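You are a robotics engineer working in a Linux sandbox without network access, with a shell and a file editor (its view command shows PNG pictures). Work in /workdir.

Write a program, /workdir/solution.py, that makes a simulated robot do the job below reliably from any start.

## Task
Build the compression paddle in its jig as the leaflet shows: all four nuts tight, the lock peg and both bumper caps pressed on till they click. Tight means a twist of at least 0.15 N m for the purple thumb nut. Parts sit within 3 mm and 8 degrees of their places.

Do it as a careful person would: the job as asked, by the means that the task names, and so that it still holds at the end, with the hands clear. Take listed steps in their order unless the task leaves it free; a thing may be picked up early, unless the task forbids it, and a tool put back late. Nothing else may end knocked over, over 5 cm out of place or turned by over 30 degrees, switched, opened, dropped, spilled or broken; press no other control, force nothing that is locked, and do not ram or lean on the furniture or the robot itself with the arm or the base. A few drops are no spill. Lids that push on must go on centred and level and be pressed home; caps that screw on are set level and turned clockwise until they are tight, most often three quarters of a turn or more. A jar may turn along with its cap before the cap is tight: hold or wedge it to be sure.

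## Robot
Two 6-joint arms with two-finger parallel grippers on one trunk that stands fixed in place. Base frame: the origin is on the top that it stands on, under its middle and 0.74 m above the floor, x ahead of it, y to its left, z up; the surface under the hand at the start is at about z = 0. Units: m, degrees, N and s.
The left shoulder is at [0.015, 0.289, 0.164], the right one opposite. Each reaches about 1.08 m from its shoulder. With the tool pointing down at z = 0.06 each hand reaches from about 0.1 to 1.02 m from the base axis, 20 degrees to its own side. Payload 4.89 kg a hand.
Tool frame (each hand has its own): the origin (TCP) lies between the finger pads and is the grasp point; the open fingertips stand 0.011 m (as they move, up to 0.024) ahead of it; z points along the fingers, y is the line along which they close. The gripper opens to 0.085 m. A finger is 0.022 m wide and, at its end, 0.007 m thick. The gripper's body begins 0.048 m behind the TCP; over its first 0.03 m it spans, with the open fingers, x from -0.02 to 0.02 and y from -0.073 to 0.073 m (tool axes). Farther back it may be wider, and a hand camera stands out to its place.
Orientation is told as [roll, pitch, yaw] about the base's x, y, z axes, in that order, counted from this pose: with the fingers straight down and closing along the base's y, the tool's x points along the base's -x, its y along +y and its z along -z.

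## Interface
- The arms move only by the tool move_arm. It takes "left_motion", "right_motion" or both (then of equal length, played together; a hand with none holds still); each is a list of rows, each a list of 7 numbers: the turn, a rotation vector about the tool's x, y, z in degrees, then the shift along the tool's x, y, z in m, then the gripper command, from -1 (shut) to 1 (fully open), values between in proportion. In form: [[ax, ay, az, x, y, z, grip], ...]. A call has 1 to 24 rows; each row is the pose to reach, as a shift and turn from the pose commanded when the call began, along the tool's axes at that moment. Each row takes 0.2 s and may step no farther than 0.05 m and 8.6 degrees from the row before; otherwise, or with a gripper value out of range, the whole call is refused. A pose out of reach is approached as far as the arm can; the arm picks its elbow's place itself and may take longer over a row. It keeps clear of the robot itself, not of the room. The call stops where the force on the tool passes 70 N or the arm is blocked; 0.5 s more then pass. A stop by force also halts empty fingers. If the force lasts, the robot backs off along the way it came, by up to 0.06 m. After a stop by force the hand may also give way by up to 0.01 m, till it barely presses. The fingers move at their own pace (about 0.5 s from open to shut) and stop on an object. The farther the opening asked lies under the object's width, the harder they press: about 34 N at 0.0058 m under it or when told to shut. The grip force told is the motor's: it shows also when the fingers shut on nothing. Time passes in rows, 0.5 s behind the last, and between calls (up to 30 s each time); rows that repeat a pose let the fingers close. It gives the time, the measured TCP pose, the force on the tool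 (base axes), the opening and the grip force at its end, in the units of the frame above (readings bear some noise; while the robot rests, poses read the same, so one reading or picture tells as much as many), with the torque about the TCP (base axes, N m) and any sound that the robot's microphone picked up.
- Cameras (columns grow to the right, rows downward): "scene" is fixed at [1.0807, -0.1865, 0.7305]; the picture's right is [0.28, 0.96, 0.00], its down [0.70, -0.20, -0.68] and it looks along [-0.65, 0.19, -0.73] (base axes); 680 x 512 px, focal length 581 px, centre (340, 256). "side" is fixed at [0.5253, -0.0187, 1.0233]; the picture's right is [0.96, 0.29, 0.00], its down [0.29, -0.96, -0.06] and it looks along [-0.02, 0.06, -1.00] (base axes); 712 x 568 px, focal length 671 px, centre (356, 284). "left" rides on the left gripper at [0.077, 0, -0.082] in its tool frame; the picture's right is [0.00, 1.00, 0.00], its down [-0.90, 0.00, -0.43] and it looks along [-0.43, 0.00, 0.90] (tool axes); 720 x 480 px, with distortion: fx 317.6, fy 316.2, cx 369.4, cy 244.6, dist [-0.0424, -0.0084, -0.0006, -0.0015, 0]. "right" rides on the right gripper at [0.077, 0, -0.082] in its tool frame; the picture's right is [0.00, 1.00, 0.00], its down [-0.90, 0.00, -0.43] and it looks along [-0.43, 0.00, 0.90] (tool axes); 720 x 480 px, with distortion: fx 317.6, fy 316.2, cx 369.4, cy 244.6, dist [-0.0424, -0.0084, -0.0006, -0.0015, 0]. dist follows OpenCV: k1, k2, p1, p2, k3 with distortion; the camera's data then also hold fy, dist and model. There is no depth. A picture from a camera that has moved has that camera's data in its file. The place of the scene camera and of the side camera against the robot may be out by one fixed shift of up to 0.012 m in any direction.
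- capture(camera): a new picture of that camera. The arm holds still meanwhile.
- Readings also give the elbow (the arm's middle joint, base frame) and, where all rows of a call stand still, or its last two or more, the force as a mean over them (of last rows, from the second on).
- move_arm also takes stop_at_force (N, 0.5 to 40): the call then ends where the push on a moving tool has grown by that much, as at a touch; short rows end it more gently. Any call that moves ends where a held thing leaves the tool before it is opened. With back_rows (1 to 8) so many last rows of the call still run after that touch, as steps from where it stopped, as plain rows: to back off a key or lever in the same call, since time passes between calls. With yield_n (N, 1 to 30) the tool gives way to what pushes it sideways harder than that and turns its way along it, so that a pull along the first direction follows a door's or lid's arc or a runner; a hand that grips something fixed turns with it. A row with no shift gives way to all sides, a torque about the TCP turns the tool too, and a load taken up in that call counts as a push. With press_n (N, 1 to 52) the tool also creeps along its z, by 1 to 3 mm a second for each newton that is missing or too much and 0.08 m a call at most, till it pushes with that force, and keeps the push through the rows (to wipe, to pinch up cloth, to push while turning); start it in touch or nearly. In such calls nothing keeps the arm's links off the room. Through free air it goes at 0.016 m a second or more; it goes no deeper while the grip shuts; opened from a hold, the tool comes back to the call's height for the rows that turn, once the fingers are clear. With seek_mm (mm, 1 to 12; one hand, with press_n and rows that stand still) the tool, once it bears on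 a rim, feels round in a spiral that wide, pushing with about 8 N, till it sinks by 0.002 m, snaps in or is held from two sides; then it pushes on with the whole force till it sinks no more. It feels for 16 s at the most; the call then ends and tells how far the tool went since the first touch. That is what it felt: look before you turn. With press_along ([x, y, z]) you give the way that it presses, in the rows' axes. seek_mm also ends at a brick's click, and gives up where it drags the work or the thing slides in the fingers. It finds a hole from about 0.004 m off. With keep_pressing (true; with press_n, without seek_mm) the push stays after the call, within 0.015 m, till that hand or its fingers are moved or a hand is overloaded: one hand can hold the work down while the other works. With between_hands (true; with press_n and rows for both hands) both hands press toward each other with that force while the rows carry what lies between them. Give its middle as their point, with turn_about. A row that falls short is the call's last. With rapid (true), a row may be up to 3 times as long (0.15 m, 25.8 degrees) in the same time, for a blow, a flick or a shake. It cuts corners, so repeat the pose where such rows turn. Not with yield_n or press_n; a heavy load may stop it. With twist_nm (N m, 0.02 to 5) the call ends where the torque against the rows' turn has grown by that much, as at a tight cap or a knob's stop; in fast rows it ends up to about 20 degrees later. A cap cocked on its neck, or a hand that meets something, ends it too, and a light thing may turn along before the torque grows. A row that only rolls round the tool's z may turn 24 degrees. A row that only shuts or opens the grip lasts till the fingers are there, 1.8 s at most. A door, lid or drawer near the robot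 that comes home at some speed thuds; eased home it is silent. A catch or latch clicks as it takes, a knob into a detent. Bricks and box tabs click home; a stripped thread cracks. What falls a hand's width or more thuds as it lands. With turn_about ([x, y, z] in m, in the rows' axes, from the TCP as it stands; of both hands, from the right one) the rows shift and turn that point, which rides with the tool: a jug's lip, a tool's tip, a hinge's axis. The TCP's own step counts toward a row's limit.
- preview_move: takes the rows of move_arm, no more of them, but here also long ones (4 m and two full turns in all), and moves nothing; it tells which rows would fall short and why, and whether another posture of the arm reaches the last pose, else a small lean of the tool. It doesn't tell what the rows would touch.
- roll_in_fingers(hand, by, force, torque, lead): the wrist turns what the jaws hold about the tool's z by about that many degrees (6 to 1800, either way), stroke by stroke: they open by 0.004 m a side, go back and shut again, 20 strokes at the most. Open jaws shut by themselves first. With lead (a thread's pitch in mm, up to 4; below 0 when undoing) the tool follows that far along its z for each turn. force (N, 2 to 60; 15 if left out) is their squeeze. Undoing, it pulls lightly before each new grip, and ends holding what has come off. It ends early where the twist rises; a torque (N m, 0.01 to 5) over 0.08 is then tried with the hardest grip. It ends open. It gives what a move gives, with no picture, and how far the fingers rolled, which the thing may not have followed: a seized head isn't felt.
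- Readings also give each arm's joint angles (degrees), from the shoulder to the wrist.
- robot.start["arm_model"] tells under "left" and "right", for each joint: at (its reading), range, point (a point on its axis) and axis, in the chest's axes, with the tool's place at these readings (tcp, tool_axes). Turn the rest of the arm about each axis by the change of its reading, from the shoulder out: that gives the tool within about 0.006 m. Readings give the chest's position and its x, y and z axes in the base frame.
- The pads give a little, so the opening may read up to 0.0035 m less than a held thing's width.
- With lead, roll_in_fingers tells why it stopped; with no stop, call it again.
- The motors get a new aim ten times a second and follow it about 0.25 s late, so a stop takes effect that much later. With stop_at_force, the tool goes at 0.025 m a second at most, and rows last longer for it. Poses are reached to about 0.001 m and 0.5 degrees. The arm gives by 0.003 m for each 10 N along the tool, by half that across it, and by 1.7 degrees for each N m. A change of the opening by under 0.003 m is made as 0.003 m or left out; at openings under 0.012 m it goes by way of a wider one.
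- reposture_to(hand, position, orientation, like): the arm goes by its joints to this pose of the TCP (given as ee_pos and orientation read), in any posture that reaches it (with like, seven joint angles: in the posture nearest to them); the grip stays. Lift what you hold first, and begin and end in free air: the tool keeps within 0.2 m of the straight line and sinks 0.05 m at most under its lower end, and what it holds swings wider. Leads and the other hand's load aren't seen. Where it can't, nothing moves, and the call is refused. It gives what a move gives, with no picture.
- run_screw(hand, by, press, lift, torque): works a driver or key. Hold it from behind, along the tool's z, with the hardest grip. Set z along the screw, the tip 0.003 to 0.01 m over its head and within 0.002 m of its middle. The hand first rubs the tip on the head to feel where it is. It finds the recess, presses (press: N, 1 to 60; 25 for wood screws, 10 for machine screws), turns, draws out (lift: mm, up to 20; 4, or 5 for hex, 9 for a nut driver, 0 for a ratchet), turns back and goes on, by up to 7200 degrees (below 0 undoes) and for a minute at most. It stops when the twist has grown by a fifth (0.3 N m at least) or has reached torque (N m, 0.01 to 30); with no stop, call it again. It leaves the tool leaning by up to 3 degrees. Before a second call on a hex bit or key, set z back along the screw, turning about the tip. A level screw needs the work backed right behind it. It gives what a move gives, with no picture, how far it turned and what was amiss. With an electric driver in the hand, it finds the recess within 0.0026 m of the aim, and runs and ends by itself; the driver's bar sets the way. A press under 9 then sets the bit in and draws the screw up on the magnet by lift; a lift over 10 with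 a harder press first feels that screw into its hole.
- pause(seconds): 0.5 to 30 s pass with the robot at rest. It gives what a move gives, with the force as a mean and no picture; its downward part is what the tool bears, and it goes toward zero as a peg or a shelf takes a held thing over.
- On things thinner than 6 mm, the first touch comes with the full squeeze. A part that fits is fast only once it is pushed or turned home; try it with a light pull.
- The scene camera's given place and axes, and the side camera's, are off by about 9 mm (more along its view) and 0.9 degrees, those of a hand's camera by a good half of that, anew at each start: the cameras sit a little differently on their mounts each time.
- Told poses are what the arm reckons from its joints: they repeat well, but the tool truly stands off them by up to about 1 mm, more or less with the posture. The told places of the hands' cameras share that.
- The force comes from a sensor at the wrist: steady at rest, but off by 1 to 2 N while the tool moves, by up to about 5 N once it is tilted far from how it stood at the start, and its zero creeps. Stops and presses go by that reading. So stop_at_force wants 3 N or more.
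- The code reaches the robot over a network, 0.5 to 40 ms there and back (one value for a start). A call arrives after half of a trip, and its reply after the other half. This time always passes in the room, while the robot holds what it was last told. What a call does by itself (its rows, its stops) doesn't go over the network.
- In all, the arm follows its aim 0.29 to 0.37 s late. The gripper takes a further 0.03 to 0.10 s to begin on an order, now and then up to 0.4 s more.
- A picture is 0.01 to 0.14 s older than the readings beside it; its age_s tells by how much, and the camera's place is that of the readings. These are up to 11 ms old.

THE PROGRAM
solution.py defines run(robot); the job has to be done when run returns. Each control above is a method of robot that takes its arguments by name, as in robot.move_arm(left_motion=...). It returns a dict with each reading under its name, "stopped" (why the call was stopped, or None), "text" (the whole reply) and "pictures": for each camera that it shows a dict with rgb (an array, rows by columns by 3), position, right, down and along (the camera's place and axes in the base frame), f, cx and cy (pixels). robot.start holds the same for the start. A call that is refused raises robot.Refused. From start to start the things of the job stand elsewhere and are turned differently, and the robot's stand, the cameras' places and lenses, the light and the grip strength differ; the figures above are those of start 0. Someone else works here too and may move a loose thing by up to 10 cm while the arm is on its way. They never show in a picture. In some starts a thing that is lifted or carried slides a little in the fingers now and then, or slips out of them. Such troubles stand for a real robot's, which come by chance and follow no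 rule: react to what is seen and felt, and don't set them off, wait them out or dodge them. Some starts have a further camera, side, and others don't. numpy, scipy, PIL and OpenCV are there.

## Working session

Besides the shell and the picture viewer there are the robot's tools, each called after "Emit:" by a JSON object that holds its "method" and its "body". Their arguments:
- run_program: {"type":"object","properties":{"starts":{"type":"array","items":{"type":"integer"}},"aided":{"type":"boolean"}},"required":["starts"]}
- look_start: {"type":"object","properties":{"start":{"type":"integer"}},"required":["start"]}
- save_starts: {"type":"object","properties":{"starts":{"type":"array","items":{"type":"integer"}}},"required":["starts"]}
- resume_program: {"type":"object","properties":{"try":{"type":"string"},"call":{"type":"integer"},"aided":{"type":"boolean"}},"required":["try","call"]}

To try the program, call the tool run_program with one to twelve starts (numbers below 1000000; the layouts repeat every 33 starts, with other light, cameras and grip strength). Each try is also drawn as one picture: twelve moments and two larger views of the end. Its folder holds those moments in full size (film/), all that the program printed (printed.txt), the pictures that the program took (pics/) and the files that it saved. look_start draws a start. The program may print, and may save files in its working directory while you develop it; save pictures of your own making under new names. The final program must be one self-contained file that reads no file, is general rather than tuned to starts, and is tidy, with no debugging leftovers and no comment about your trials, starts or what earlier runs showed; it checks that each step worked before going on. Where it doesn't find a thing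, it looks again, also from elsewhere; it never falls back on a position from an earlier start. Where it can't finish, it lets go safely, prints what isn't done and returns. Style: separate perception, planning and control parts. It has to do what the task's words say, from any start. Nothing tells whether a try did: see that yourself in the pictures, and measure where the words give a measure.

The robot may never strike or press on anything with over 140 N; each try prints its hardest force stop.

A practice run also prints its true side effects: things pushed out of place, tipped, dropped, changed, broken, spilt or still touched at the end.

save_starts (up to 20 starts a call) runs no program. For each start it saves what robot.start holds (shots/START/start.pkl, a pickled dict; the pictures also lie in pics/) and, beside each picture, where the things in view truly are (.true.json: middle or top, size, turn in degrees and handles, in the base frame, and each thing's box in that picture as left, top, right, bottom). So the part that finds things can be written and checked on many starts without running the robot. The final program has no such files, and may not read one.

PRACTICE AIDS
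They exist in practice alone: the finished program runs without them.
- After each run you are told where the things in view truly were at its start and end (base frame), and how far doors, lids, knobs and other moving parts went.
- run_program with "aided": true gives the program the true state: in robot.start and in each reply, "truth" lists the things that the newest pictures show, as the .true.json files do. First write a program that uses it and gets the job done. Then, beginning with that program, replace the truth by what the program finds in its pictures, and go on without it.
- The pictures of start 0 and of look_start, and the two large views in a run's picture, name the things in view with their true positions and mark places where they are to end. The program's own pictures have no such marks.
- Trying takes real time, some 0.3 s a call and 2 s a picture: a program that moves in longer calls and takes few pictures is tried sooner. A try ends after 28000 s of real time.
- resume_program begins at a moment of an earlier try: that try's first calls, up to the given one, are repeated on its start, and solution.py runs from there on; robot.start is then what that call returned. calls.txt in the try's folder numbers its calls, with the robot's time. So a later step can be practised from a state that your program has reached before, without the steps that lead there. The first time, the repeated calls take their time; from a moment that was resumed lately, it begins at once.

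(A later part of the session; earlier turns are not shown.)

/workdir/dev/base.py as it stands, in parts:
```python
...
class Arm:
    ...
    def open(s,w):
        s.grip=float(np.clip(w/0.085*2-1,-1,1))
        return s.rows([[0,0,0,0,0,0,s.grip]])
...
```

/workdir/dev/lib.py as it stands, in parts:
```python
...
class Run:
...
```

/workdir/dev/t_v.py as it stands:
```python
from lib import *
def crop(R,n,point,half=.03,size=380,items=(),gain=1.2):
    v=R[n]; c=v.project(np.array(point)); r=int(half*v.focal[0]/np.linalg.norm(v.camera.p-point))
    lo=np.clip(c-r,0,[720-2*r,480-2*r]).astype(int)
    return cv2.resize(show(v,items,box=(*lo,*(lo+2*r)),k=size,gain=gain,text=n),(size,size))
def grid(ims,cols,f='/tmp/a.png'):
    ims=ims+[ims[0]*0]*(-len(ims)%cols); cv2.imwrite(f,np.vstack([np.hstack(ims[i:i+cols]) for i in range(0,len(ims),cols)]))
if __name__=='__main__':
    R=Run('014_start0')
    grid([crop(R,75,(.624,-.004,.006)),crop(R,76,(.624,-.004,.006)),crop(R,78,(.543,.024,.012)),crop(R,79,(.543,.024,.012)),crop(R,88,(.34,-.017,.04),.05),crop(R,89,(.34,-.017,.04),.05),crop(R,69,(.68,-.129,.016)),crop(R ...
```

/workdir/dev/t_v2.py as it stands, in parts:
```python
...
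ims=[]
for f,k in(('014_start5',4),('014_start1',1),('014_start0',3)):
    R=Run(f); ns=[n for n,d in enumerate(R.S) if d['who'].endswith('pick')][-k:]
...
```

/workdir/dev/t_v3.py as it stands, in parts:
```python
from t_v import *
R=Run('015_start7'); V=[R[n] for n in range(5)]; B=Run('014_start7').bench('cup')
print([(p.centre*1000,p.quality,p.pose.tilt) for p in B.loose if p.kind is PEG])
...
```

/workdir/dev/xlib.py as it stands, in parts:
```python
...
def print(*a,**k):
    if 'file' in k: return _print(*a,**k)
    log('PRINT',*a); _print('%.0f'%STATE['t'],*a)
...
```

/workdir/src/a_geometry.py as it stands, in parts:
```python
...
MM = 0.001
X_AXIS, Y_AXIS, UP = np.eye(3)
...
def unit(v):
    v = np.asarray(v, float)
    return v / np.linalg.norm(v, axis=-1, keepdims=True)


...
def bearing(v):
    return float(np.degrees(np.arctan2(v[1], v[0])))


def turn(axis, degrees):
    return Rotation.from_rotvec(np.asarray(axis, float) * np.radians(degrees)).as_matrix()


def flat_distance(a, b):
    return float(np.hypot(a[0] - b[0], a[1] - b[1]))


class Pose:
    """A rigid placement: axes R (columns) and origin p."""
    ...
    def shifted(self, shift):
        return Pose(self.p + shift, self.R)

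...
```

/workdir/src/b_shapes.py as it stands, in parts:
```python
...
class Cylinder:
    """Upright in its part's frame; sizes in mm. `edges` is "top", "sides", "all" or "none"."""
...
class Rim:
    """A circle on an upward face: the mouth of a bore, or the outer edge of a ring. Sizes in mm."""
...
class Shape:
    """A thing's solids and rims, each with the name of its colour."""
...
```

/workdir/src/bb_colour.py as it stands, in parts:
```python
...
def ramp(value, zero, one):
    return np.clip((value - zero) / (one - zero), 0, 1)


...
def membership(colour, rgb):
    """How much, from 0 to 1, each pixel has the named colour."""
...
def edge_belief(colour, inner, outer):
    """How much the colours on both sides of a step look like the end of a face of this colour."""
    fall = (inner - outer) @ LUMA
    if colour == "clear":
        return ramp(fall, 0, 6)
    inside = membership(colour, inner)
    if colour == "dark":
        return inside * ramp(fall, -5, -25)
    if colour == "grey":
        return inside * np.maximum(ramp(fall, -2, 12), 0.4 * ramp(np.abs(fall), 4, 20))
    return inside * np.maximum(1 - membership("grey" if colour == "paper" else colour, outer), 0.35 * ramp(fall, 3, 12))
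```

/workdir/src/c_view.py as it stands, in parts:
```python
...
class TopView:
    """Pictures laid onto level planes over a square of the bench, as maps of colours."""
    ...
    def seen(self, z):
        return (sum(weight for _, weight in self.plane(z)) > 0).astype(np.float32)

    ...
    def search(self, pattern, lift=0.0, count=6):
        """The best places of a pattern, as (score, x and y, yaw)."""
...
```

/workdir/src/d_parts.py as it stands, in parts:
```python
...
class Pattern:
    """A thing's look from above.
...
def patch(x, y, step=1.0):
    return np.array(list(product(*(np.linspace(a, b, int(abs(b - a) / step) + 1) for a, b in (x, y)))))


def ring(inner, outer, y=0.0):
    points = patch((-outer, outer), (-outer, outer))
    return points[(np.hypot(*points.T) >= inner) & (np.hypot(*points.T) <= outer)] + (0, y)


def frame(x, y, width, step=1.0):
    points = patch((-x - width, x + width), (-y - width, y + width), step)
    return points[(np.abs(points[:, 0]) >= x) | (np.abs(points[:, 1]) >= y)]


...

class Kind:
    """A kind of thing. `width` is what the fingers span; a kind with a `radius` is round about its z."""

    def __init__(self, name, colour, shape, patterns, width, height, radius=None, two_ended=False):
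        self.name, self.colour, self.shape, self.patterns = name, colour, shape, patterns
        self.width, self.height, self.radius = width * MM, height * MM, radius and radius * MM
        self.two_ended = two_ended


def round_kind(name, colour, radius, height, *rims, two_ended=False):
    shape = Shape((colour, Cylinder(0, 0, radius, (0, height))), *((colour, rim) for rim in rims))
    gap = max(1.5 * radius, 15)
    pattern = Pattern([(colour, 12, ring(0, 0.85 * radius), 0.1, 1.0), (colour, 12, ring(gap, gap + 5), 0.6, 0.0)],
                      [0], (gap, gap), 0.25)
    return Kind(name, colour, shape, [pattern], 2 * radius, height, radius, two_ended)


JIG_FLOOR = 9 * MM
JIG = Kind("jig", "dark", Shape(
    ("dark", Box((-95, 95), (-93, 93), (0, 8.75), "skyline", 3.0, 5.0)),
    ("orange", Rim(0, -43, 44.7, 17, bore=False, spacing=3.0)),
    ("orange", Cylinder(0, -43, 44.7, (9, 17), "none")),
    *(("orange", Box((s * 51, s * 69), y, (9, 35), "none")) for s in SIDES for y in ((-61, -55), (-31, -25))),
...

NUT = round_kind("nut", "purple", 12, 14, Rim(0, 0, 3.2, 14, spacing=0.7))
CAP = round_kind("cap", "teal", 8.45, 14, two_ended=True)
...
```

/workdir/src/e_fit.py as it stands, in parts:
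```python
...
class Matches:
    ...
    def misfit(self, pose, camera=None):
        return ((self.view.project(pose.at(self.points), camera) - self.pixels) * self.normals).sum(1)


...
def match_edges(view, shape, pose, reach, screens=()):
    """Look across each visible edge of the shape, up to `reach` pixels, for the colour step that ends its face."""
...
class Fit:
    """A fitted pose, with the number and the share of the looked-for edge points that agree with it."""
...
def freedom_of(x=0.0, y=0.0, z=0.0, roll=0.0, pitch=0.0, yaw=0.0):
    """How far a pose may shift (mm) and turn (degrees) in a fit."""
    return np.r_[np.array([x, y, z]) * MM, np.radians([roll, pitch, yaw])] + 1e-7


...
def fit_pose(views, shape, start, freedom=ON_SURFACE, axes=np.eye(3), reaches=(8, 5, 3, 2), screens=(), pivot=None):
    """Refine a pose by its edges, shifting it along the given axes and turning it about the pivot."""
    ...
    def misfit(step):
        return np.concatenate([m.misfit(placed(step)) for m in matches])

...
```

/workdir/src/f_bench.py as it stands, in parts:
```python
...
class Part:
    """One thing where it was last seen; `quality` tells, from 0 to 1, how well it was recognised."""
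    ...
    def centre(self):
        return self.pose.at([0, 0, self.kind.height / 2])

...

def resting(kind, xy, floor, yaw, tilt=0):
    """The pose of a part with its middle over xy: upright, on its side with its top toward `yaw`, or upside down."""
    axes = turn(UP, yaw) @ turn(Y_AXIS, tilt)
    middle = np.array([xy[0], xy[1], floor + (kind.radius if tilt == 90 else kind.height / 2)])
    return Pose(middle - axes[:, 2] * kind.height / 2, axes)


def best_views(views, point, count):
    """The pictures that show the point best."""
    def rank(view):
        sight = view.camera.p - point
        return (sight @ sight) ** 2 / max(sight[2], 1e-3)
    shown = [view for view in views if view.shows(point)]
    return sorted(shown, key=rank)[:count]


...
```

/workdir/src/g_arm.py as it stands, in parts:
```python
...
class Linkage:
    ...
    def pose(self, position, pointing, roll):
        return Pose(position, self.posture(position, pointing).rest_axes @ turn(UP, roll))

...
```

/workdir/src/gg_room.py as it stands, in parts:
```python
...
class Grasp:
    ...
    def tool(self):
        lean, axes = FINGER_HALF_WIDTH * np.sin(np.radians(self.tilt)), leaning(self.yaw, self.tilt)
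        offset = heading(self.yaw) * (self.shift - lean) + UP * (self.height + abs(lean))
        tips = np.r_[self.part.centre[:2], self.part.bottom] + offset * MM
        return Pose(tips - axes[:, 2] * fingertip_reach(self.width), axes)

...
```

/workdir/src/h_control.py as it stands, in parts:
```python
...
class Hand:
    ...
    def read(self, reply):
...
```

View /tmp/a.png

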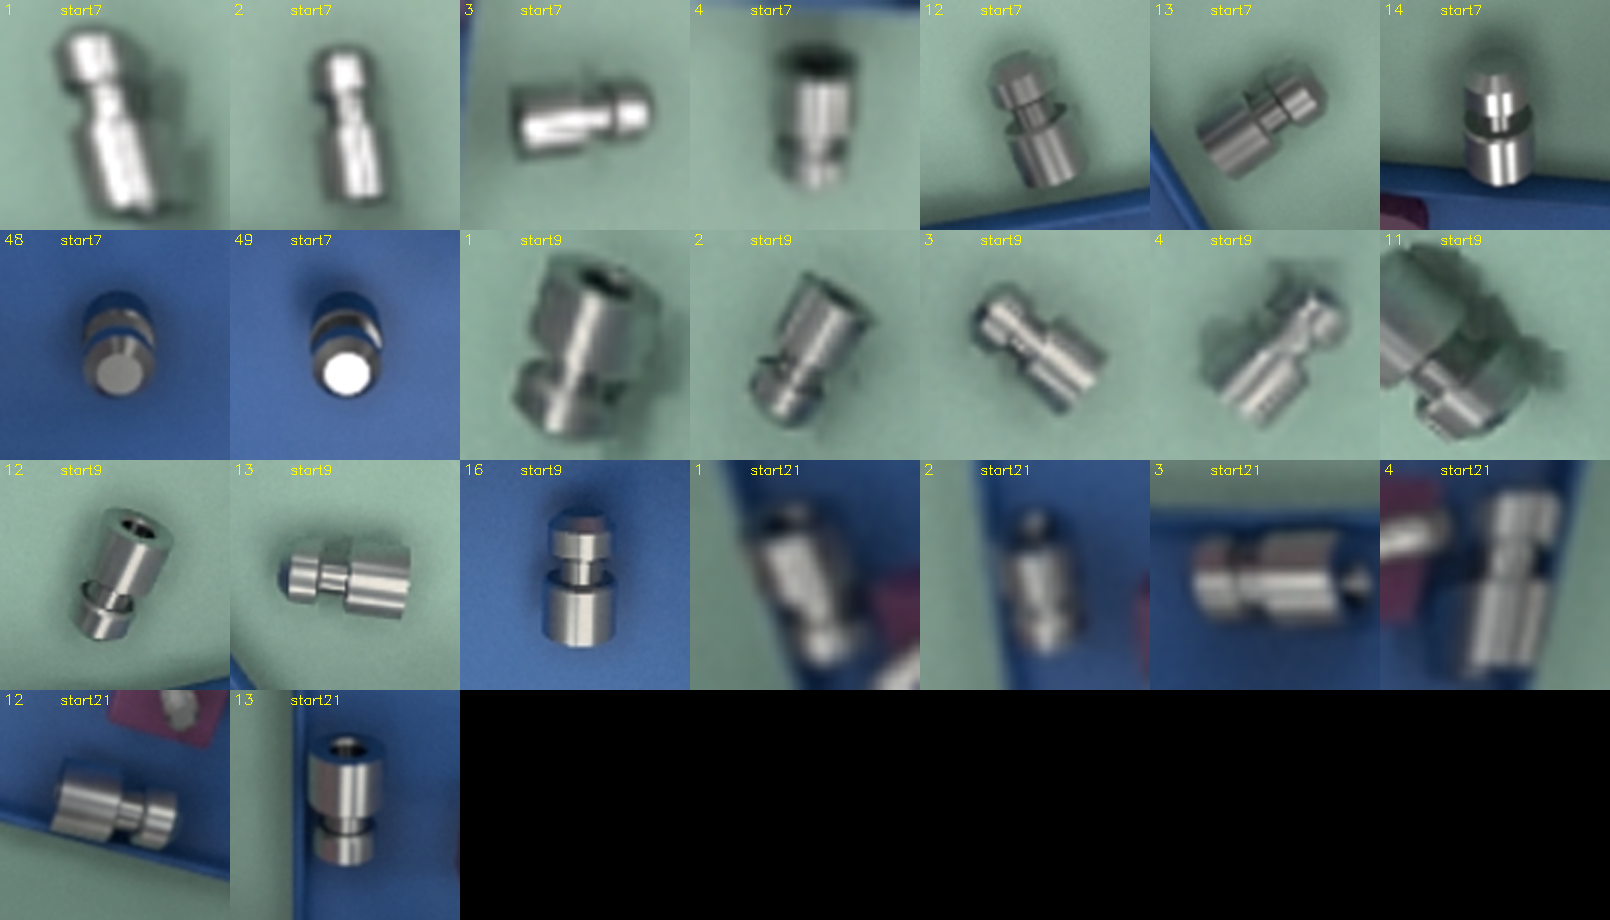

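```bash
cd /workdir/dev && grep -E "look|pick|set_down" ../runs/014_start0/log.txt | sed -n '/yellow/,$p' | cut -c1-130 | head -36 | awk '{printf "%s; ", substr($0,8)}'; python3 - <<'E'
from t_v import *
R=Run('014_start0'); ims=[]
for n in (69,70,75,76,78,79):
    t=[t for t in R.S[n]['truth'] if ('yellow' if n<72 else 'red') in t['name']][0]
    ims.append(crop(R,n,t['centre'],.018,400,gain=1.3))
grid(ims,3)
E
```

```text
 pick yellow pin [ 679.2 -129.3   15. ] t0 q0.85 | true-est [0.8 0.3] z1.0 tilt 0 yaw315 tilt0 h14.0 s0.0 open24 tip0 roll1;   look 71 fetch/pick;   look 72 insert;   look 73 confirm/look_at;   look 74 confirm/look_at;   look 75 fetch/close_in/look_at;   look 76 fetch/close_in;  pick red pin [623.8  -3.8   5.5] t90 q0.79 | true-est [ 0.2 -0.2] z-1.5 tilt 90 yaw42 tilt-30 h1.5 s-5.5 open24 tip90 roll;   look 77 fetch/pick;  set_down at [542.5  23.3  24. ] tilt 180;   look 78 fetch/close_in/look_at;   look 79 fetch/close_in;  pick red pin [543.9  23.2   8.4] t0 q0.76 | true-est [-0.9  0.8] z3.6 tilt 180 yaw345 tilt0 h14.0 s0.0 open24 tip0 roll-12;   look 80 fetch/pick;   look 81 insert;   look 82 insert;   look 83 insert;  set_down at [242.5 -24.7   0. ] tilt 0;   look 84 fetch/close_in/look_at;   look 85 fetch/close_in;  pick red pin [241.7 -23.7   8.9] t0 q0.73 | true-est [-0.7 -1.3] z3.1 tilt 180 yaw60 tilt0 h14.0 s0.0 open24 tip0 roll-111;   look 86 fetch/pick;   look 87 insert;   look 88 confirm/look_at;   look 89 confirm/look_at;   look 90 fetch/close_in/look_at;   look 91 fetch/close_in;  pick lock peg [112.2 200.2  13. ] t90 q0.73 | true-est [ 0.8 -1.2] z-2.1 tilt 94 yaw312 tilt15 h9.5 s0.0 open42 tip0 roll6;   look 92 fetch/pick;  set_down at [135.3 121.3  12.9] tilt 90;   look 93 fetch/close_in/look_at;   look 94 fetch/close_in;  pick lock peg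 [143.5 132.8  13. ] t90 q0.75 | true-est [1.5 1.2] z-3.1 tilt 94 yaw-138 tilt-30 h1.5 s-2.5 open30 tip90 rol;   look 95 fetch/pick;  set_down at [146.5 131.3   4. ] tilt 0;   look 96 fetch/close_in/look_at; 
```

View /tmp/a.png

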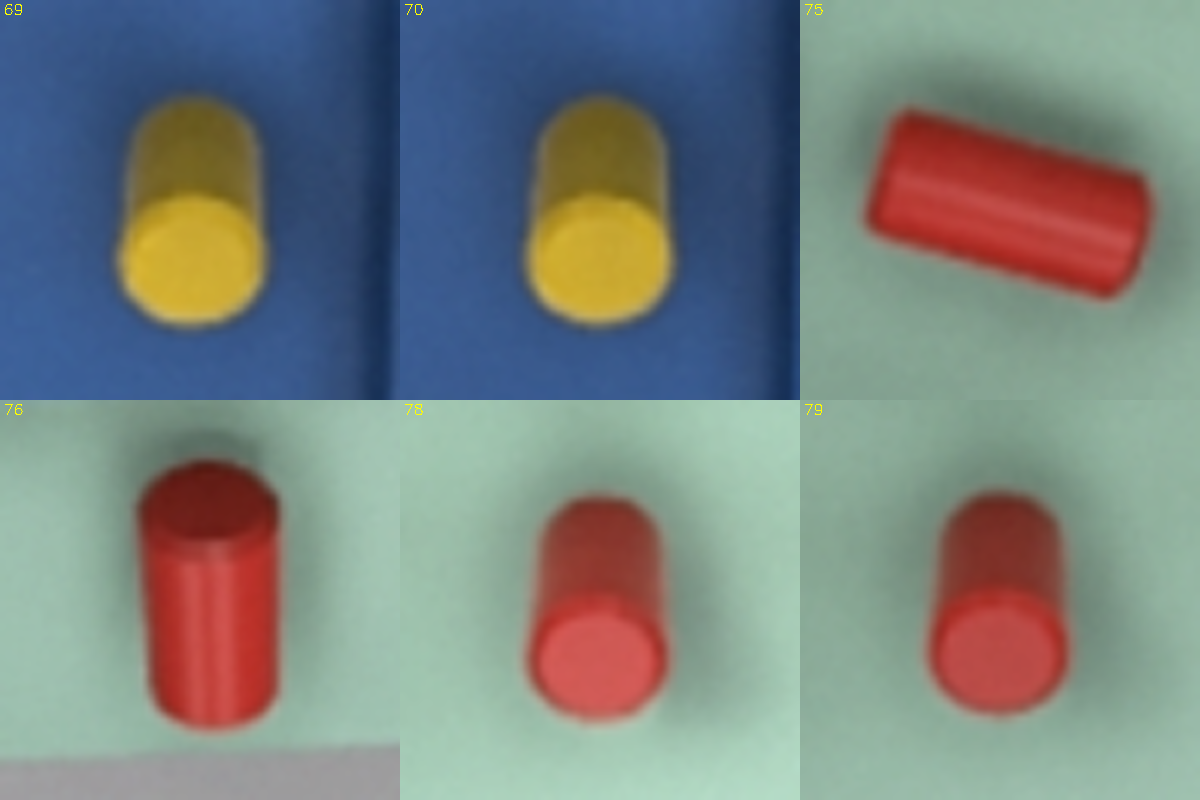

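```bash
cd /workdir/dev && python3 - <<'E'
from t_v import *
ims=[]
for f in ('014_start0','014_start1','014_start5','014_start7'):
    R=Run(f); k=0
    for n in range(len(R.S)):
        t=[t for t in R.S[n]['truth'] if 'red' in t['name']]
        if not t or 'close_in' not in R.S[n]['who'] or flat_distance(t[0]['centre'],R.S[n]['p'])>.01 or t[0]['tilt']==90: continue
        if k<2:
            im=crop(R,n,t[0]['centre'],.016,380,gain=1.3); cv2.putText(im,f[4:]+' tilt %d'%t[0]['tilt'],(60,14),0,.5,(0,255,255)); ims.append(im); k+=1
grid(ims,4)
E
grep -h "pick .* pin" ../runs/014_start[157]/log.txt | cut -c1-120
```

```text
 989.5  pick yellow pin [424.2  57.2  10.3] t0 q0.81 | true-est [ 0.8 -0.2] z1.7 tilt 0 yaw270 tilt0 h14.0 s0.0 open24 t
1018.5  pick red pin [ 596.  -144.    15.1] t0 q0.59 | true-est [ 0. -0.] z0.9 tilt 0 yaw240 tilt0 h14.0 s0.0 open24 tip
 974.6  pick yellow pin [ 611.  -187.6   14.6] t0 q0.75 | true-est [-0.  -0.4] z1.4 tilt 0 yaw300 tilt0 h14.0 s0.0 open2
1004.3  pick red pin [396.7  91.1  10.4] t0 q0.67 | true-est [ 0.3 -0.1] z1.6 tilt 0 yaw285 tilt0 h14.0 s0.0 open24 tip0
```

View /tmp/a.png

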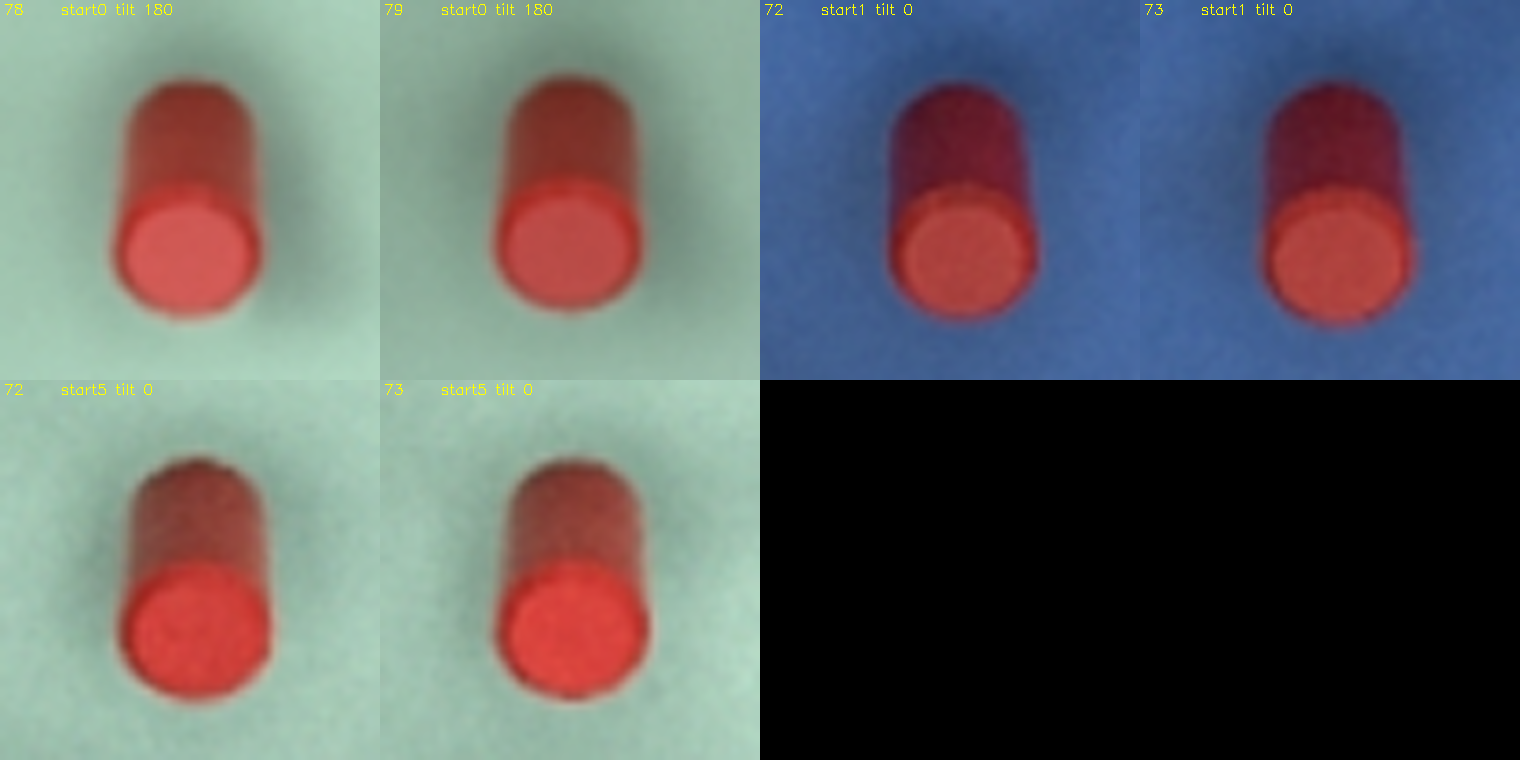

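```bash
cd /workdir && cp -r src /tmp/src_ctx4
python3 - <<'E'
import re
p='/workdir/src/bb_colour.py'; s=open(p).read()
s=s.replace('''    inside = membership(colour, inner)
    if colour == "dark":''','''    if colour == "steel":
        return np.maximum(membership("grey", inner), ramp(fall, -2, -10))
    inside = membership(colour, inner)
    if colour == "dark":''')
open(p,'w').write(s)
E
cd dev && cat > t_dims.py <<'E'
from t_v import *
from scipy.optimize import least_squares
def pairs(key,runs,want=lambda t:t['tilt']<5):
    out=[]
    for f in runs:
        R=Run(f); n=0
        while n<len(R.S)-1:
            ts=[[t for t in R.S[m]['truth'] or [] if key in t['name'] and flat_distance(t['centre'],R.S[m]['p'])<.045 and R.S[m]['p'][2]<.125 and R.S[m]['opening']>.022 and t['centre'][2]<.022 and want(t)] for m in (n,n+1)]
            if ts[0] and ts[1] and ts[0][0]['centre']==ts[1][0]['centre'] and R.S[n]['R'][:2,0]@R.S[n+1]['R'][:2,0]<.6 and 'pick' not in R.S[n+1]['who']:
                out.append(([R[n],R[n+1]],ts[0][0],f)); n+=1
            n+=1
    return out
RUNS=['014_start0','014_start1','014_start5','014_start7','018_start0','017_start0','016_start0','019_start7','019_start9','019_start21']
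if __name__=='__main__':
    RUNS=[r for r in RUNS if glob.glob('/workdir/runs/%s/shots.pkl'%r)]
    for key,col,rad,h in (('red','red',6,24),('yellow','yellow',6,24),('cap','teal',8.45,14),('nut','purple',12,14)):
        P=pairs(key,RUNS)[:8]; print(key,len(P))
        for lo,hi,r in ((0,0,rad),(1,1,rad),(0,1,rad),(1,1.5,rad),(0,1.5,rad),(1,1,rad-.15),(0,1,rad+.15)):
            sh=Shape((col,Cylinder(0,0,r,(lo,h-hi)))); o=[]
            for views,t,f in P:
                fl=.004 if t['foot_top_z'][0]>.002 else 0
                a=fit_pose(views,sh,Pose((*t['centre'][:2],fl)),freedom_of(5,5,0),reaches=(3,2,2)); b=fit_pose(views,sh,a.pose,freedom_of(5,5,3),reaches=(3,2,2))
                o.append((a.share,b.share,(b.pose.p[2]-fl)*1000,flat_distance(a.pose.p,t['centre'])*1000))
            print('  ',lo,hi,r,np.mean(o,0),np.std(o,0)[2])
E
python3 t_dims.py
```

```text
red 0
numpy/_core/fromnumeric.py:3860: RuntimeWarning: Mean of empty slice.
  return _methods._mean(a, axis=axis, dtype=dtype,
numpy/_core/_methods.py:144: RuntimeWarning: invalid value encountered in scalar divide
  ret = ret.dtype.type(ret / rcount)
numpy/_core/_methods.py:222: RuntimeWarning: Degrees of freedom <= 0 for slice
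  ret = _var(a, axis=axis, dtype=dtype, out=out, ddof=ddof,
numpy/_core/_methods.py:180: RuntimeWarning: invalid value encountered in divide
  arrmean = um.true_divide(arrmean, div, out=arrmean,
numpy/_core/_methods.py:214: RuntimeWarning: invalid value encountered in scalar divide
  ret = ret.dtype.type(ret / rcount)
Traceback (most recent call last):
  File "/workdir/dev/t_dims.py", line 24, in <module>
    print('  ',lo,hi,r,np.mean(o,0),np.std(o,0)[2])
                                    ~~~~~~~~~~~^^^
IndexError: invalid index to scalar variable.
```

```bash
cd /workdir/dev && python3 - <<'E'
from t_v import *
R=Run('014_start1')
for n in range(60,76):
    s=R.S[n]; print(n,s['who'],s['p']*1000,round(s['opening']*1000),round(bearing(s['R'][:,0])),[(t['name'][:6],t['centre']) for t in s['truth'] or [] if 'red' in t['name']])
E
```

```text
60 fetch/close_in/look_at [245.8 209.   95.9] 85 120 [('red co', [0.596, -0.144, 0.016])]
61 fetch/close_in [246.1 208.7  91.3] 36 45 [('red co', [0.596, -0.144, 0.016])]
62 fetch/pick [246.1 208.3  30.4] 23 45 [('red co', [0.596, -0.144, 0.016])]
63 insert [260.6 -67.9  97.5] 23 107 [('red co', [0.596, -0.144, 0.016])]
64 confirm/look_at [332.7 -72.4 150. ] 85 90 [('red co', [0.596, -0.144, 0.016])]
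65 confirm/look_at [332.4 -72.6 149.9] 85 15 [('red co', [0.596, -0.144, 0.016])]
66 fetch/close_in/look_at [424.4  57.9  97.1] 85 90 [('red co', [0.596, -0.144, 0.016])]
67 fetch/close_in [424.4  57.8  97.5] 24 90 [('red co', [0.596, -0.144, 0.016])]
68 fetch/pick [424.3  57.2  36.5] 12 90 [('red co', [0.596, -0.144, 0.016])]
69 insert [ 338.1 -136.5   89.8] 12 48 [('red co', [0.596, -0.144, 0.016])]
70 confirm/look_at [332.9 -72.7 150.4] 85 45 [('red co', [0.596, -0.144, 0.016])]
71 confirm/look_at [332.7 -73.1 150.1] 85 -30 [('red co', [0.596, -0.144, 0.016])]
72 fetch/close_in/look_at [ 594.5 -143.7  100.5] 85 60 [('red co', [0.596, -0.144, 0.016])]
73 fetch/close_in [ 596.2 -143.3  101.8] 24 60 [('red co', [0.596, -0.144, 0.016])]
74 fetch/pick [ 596.2 -143.6   41. ] 12 60 [('red co', [0.596, -0.144, 0.016])]
75 insert [ 388.6 -104.8   90.2] 12 33 [('red co', [0.388, -0.106, 0.065])]
```

```bash
cd /workdir/dev && cat > t_dims.py <<'E'
from t_v import *
def singles(key,runs,want=lambda t:t['tilt']<5,near=.045,high=.125):
    out=[]
    for f in runs:
        R=Run(f)
        for m,s in enumerate(R.S):
            ts=[t for t in s['truth'] or [] if key in t['name'] and flat_distance(t['centre'],s['p'])<near and .06<s['p'][2]<high and s['opening']>.022 and t['centre'][2]<.022 and want(t)]
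            if ts and 'pick' not in s['who'] and 'insert' not in s['who']: out.append((R[m],ts[0],f))
    return out
RUNS=[r.split('/')[-2] for r in sorted(glob.glob('/workdir/runs/01[4-9]*/shots.pkl'))]
if __name__=='__main__':
    for key,col,rad,h in (('red','red',6,24),('yellow','yellow',6,24),('cap','teal',8.45,14),('nut','purple',12,14)):
        P=singles(key,RUNS,lambda t:t['tilt']!=90,.02)[:24]; print(key,len(P))
        for lo,hi,r in ((0,0,rad),(1,1,rad),(0,1,rad),(1,1.5,rad),(0,1.5,rad),(1,1,rad-.15),(0,1,rad+.15),(.5,.5,rad)):
            sh=Shape((col,Cylinder(0,0,r,(lo,h-hi)))); o=[]
            for v,t,f in P:
                fl=.004 if t['foot_top_z'][0]>.002 else 0
                a=fit_pose([v],sh,Pose((*t['centre'][:2],fl)),freedom_of(5,5,0),reaches=(3,2,2)); m=match_edges(v,sh,a.pose,2)
                o.append((a.share,np.median(np.abs(m.misfit(a.pose))),np.mean(m.misfit(a.pose)),(a.pose.p-t['centre'])[:2]@unit(v.tool.R[:2,0])*1000,flat_distance(a.pose.p,t['centre'])*1000))
            print('  ',lo,hi,r,np.mean(o,0))
E
python3 t_dims.py
```

```text
red 8
   0 0 6 [0.68 0.44 0.54 0.57 0.72]
   1 1 6 [0.83 0.32 0.27 0.11 0.39]
   0 1 6 [0.8  0.39 0.35 0.09 0.38]
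   1 1.5 6 [ 0.83  0.23  0.21 -0.07  0.43]
   0 1.5 6 [ 0.84  0.34  0.27 -0.17  0.43]
   1 1 5.85 [0.84 0.2  0.02 0.08 0.4 ]
   0 1 6.15 [0.63 0.61 0.62 0.13 0.39]
   0.5 0.5 6 [0.78 0.41 0.39 0.36 0.44]
yellow 6
   0 0 6 [0.83 0.22 0.34 1.03 1.23]
   1 1 6 [0.95 0.19 0.09 0.44 0.78]
   0 1 6 [0.91 0.21 0.17 0.45 0.78]
   1 1.5 6 [0.94 0.15 0.03 0.27 0.69]
   0 1.5 6 [0.93 0.2  0.09 0.18 0.65]
   1 1 5.85 [ 0.97  0.21 -0.17  0.46  0.79]
   0 1 6.15 [0.88 0.38 0.39 0.42 0.79]
   0.5 0.5 6 [0.92 0.22 0.21 0.71 0.97]
cap 7
   0 0 8.45 [0.85 0.29 0.27 0.79 0.87]
   1 1 8.45 [0.84 0.37 0.1  0.6  0.73]
   0 1 8.45 [0.85 0.24 0.13 0.5  0.64]
   1 1.5 8.45 [ 0.81  0.43 -0.    0.36  0.59]
   0 1.5 8.45 [0.85 0.32 0.07 0.33 0.54]
   1 1 8.299999999999999 [ 0.82  0.41 -0.14  0.54  0.74]
   0 1 8.6 [0.82 0.26 0.35 0.48 0.59]
   0.5 0.5 8.45 [0.84 0.22 0.18 0.73 0.82]
nut 24
   0 0 12 [0.71 0.16 0.04 0.4  0.57]
   1 1 12 [ 0.74  0.27 -0.06 -0.11  0.42]
   0 1 12 [ 0.72  0.27 -0.03 -0.1   0.42]
   1 1.5 12 [ 0.75  0.32 -0.14 -0.37  0.52]
   0 1.5 12 [ 0.73  0.32 -0.1  -0.36  0.52]
   1 1 11.85 [ 0.73  0.49 -0.31 -0.16  0.47]
   0 1 12.15 [ 0.72  0.14  0.16 -0.08  0.42]
   0.5 0.5 12 [0.72 0.21 0.02 0.15 0.46]
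```

```bash
cd /workdir && python3 - <<'E'
p='/workdir/src/d_parts.py'; s=open(p).read()
a=s.index('class Kind:'); b=s.index('JIG_FLOOR =')
s=s[:a]+'''class Kind:
    """A kind of thing; `width` is what the fingers span.

    A kind with a `radius` is round about its z; it has that radius over its `waist`, and lies at `lying_tilt`.
    """

    def __init__(self, name, colour, shape, patterns, width, height, two_ended=False, waist=None, lying_tilt=90):
        self.name, self.colour, self.shape, self.patterns = name, colour, shape, patterns
        self.width, self.height, self.two_ended = width * MM, height * MM, two_ended
        self.radius, self.waist, self.lying_tilt = waist and self.width / 2, waist, lying_tilt


def round_kind(name, colour, radius, height, waist, *rims, two_ended=False):
    shape = Shape((colour, Cylinder(0, 0, radius, waist)), (colour, Cylinder(0, 0, radius - 1, (0, height), "none")),
                  *((colour, rim) for rim in rims))
    gap = max(1.5 * radius, 15)
    pattern = Pattern([(colour, 12, ring(0, 0.85 * radius), 0.1, 1.0), (colour, 12, ring(gap, gap + 5), 0.6, 0.0)],
                      [0], (gap, gap), 0.25)
    return Kind(name, colour, shape, [pattern], 2 * radius, height, two_ended, waist)


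'''+s[b:]
a=s.index('NUT = round_kind'); b=s.index('PARTS = ')
s=s[:a]+'''NUT = round_kind("nut", "purple", 12, 14, (0.3, 13.3), Rim(0, 0, 3.2, 14, spacing=0.7))
CAP = round_kind("cap", "teal", 8.5, 14, (0, 12.8), two_ended=True)
RED_PIN = round_kind("red pin", "red", 6, 24, (1.1, 22.8))
YELLOW_PIN = round_kind("yellow pin", "yellow", 6, 24, (1.1, 22.8))

PEG_STANDING = Pattern([("grey", 30, ring(0, 7), 0.2, 0.9), ("grey", 30, ring(14, 19), 0.6, 0.0),
                        ("bare", 8, ring(18, 26), 0.0, 0.7)], [0], (20, 20), 0.3)
PEG_LYING = Pattern([("grey", 16, patch((-14, -2), (-5.5, 5.5)), 0.2, 1.0),
                     ("grey", 16, patch((0, 13), (-2, 2)), 0.1, 1.0),
                     ("grey", 16, patch((8, 11), (-4.5, 4.5)), 0.0, 1.0),
                     ("grey", 16, np.r_[patch((1, 5), (5.5, 8)), patch((1, 5), (-8, -5.5))], 1.5, 0.0),
                     ("grey", 16, frame(17, 10, 4), 0.6, 0.0), ("bare", 8, frame(19, 13, 6), 0.0, 0.6)],
                    range(0, 360, 6), (22, 15), 0.2)
PEG = Kind("lock peg", "grey", Shape(
    ("steel", Cylinder(0, 0, 9, (0, 14.5))), ("steel", Cylinder(0, 0, 5, (14.5, 21.5), "sides")),
    ("steel", Cylinder(0, 0, 8, (21.5, 27))), ("steel", Cylinder(0, 0, 5, (27, 30), "top", 0.6))),
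    [PEG_LYING, PEG_STANDING], 18, 30, two_ended=True, waist=(0, 14.5), lying_tilt=94)

'''+s[b:]
open(p,'w').write(s)
p='/workdir/src/f_bench.py'; s=open(p).read()
a=s.index('def resting('); b=s.index('def best_views')
s=s[:a]+'''def resting(kind, xy, floor, yaw, tilt=0):
    """The pose of a part on the floor with its middle over xy, and its top tilted toward `yaw`."""
    part = Part(kind, Pose(R=turn(UP, yaw) @ turn(Y_AXIS, tilt)))
    return part.pose.shifted(np.r_[xy[:2] - part.centre[:2], floor - part.bottom])


'''+s[b:]
open(p,'w').write(s)
E
cd dev; cat > t_peg2.py <<'E'
from t_dims import *
P=singles('peg',RUNS,lambda t:True,.03); print(len(P))
sel=[];seen=set()
for v,t,f in P:
    k=(f,round(t['centre'][0]*50),round(bearing(v.tool.R[:,0])/40),t['tilt']>45)
    if k not in seen: seen.add(k); sel.append((v,t,f))
print(len(sel))
D=[]
for v,t,f in sel:
    fl=.004 if t['centre'][2]>.011 and t['tilt']>45 or t['foot_top_z'][0]>.002 else 0; top=TopView([v],t['centre'],.05,1.5*MM)
    a=top.search(PEG_LYING,2*MM,1); b=top.search(PEG_STANDING,2*MM,1); res=[]
    for ff,hyp in ((a,((0,94),(180,94))),(b,((0,0),(0,180)))):
        for dy,tilt in hyp:
            if not ff: res.append(Fit(Pose(),0,1)); continue
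            st=resting(PEG,ff[0][1],fl,ff[0][2]+dy,tilt); res.append(fit_pose([v],PEG.shape,st,reaches=(5,3,2),pivot=Part(PEG,st).centre))
    best=max(res,key=lambda r:r.share); D.append((v,best,fl))
    print(f,v.n,t['tilt'],'pat %.2f %.2f'%(a[0][0] if a else 0,b[0][0] if b else 0),np.array([r.share for r in res]),(Part(PEG,best.pose).centre-t['centre'])*1000)
grid([crop(Run(f),v.n,t['centre'],.024,260,[(PEG.shape,d[1].pose)],1.1) for (v,t,f),d in list(zip(sel,D))[::max(1,len(sel)//18)][:18]],6)
E
python3 t_peg2.py
```

```text
59
27
014_start0 90 94 pat 0.63 0.87 [0.46 0.41 0.43 0.45] [-0.15  0.2  -0.13]
014_start0 91 94 pat 0.72 0.85 [0.62 0.41 0.35 0.43] [-1.52  1.4  -0.13]
014_start0 93 94 pat 0.80 0.86 [0.53 0.41 0.34 0.32] [-0.91  0.87 -0.13]
014_start0 94 94 pat 0.74 0.83 [0.67 0.34 0.42 0.44] [-0.36  0.4  -0.13]
014_start0 96 0 pat 0.00 0.96 [0.   0.   0.82 0.48] [-0.22  0.23  0.  ]
014_start1 79 94 pat 0.71 0.89 [0.4  0.26 0.22 0.24] [-0.02  2.44 -0.13]
014_start1 80 94 pat 0.74 0.84 [0.55 0.26 0.34 0.38] [ 0.29  0.59 -0.13]
014_start5 78 94 pat 0.71 0.89 [0.48 0.41 0.36 0.26] [ 0.04  0.26 -0.13]
014_start5 79 94 pat 0.83 0.89 [0.57 0.49 0.41 0.  ] [ 1.32 -0.43 -0.13]
014_start5 88 94 pat 0.87 0.81 [0.77 0.43 0.45 0.46] [-0.15  0.55 -0.13]
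014_start5 91 94 pat 0.83 0.87 [0.73 0.35 0.39 0.41] [-3.47  1.69 -0.13]
014_start5 92 94 pat 0.82 0.83 [0.71 0.47 0.42 0.28] [-0.05  0.68 -0.13]
015_start1 12 94 pat 0.77 0.82 [0.56 0.28 0.42 0.38] [ 0.06  0.99 -0.13]
015_start5 12 94 pat 0.87 0.82 [0.63 0.54 0.4  0.35] [ 0.63  0.42 -0.13]
019_start21 12 94 pat 0.79 0.92 [0.58 0.42 0.32 0.38] [ 0.47  0.21 -0.13]
019_start21 13 94 pat 0.65 0.89 [0.52 0.4  0.36 0.32] [ 0.35  0.31 -0.13]
019_start7 12 94 pat 0.84 0.83 [0.6  0.53 0.44 0.43] [ 0.26  0.6  -0.13]
019_start7 13 94 pat 0.82 0.84 [0.48 0.37 0.42 0.33] [-3.02  2.74 -0.13]
019_start7 26 94 pat 0.83 0.83 [0.6  0.48 0.4  0.45] [ 0.37 -0.16 -0.13]
019_start7 48 0 pat 0.00 0.97 [0.   0.   0.86 0.51] [-0.04  0.03 -0.  ]
019_start7 49 0 pat 0.00 0.97 [0.   0.   0.81 0.51] [ 0.09 -0.04  0.  ]
019_start9 12 94 pat 0.58 0.86 [0.43 0.43 0.54 0.23] [9.98 4.17 6.  ]
019_start9 13 94 pat 0.80 0.88 [0.77 0.47 0.46 0.41] [-1.31  2.92 -0.13]
019_start9 16 94 pat 0.85 0.82 [0.78 0.41 0.47 0.5 ] [-0.93  0.8  -0.13]
019_start9 20 94 pat 0.83 0.85 [0.69 0.42 0.5  0.43] [-1.36  4.13 -0.13]
019_start9 24 94 pat 0.88 0.86 [0.59 0.46 0.38 0.4 ] [-1.03  0.36 -0.13]
019_start9 34 94 pat 0.80 0.80 [0.76 0.41 0.51 0.47] [-0.98  0.19 -0.13]
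```

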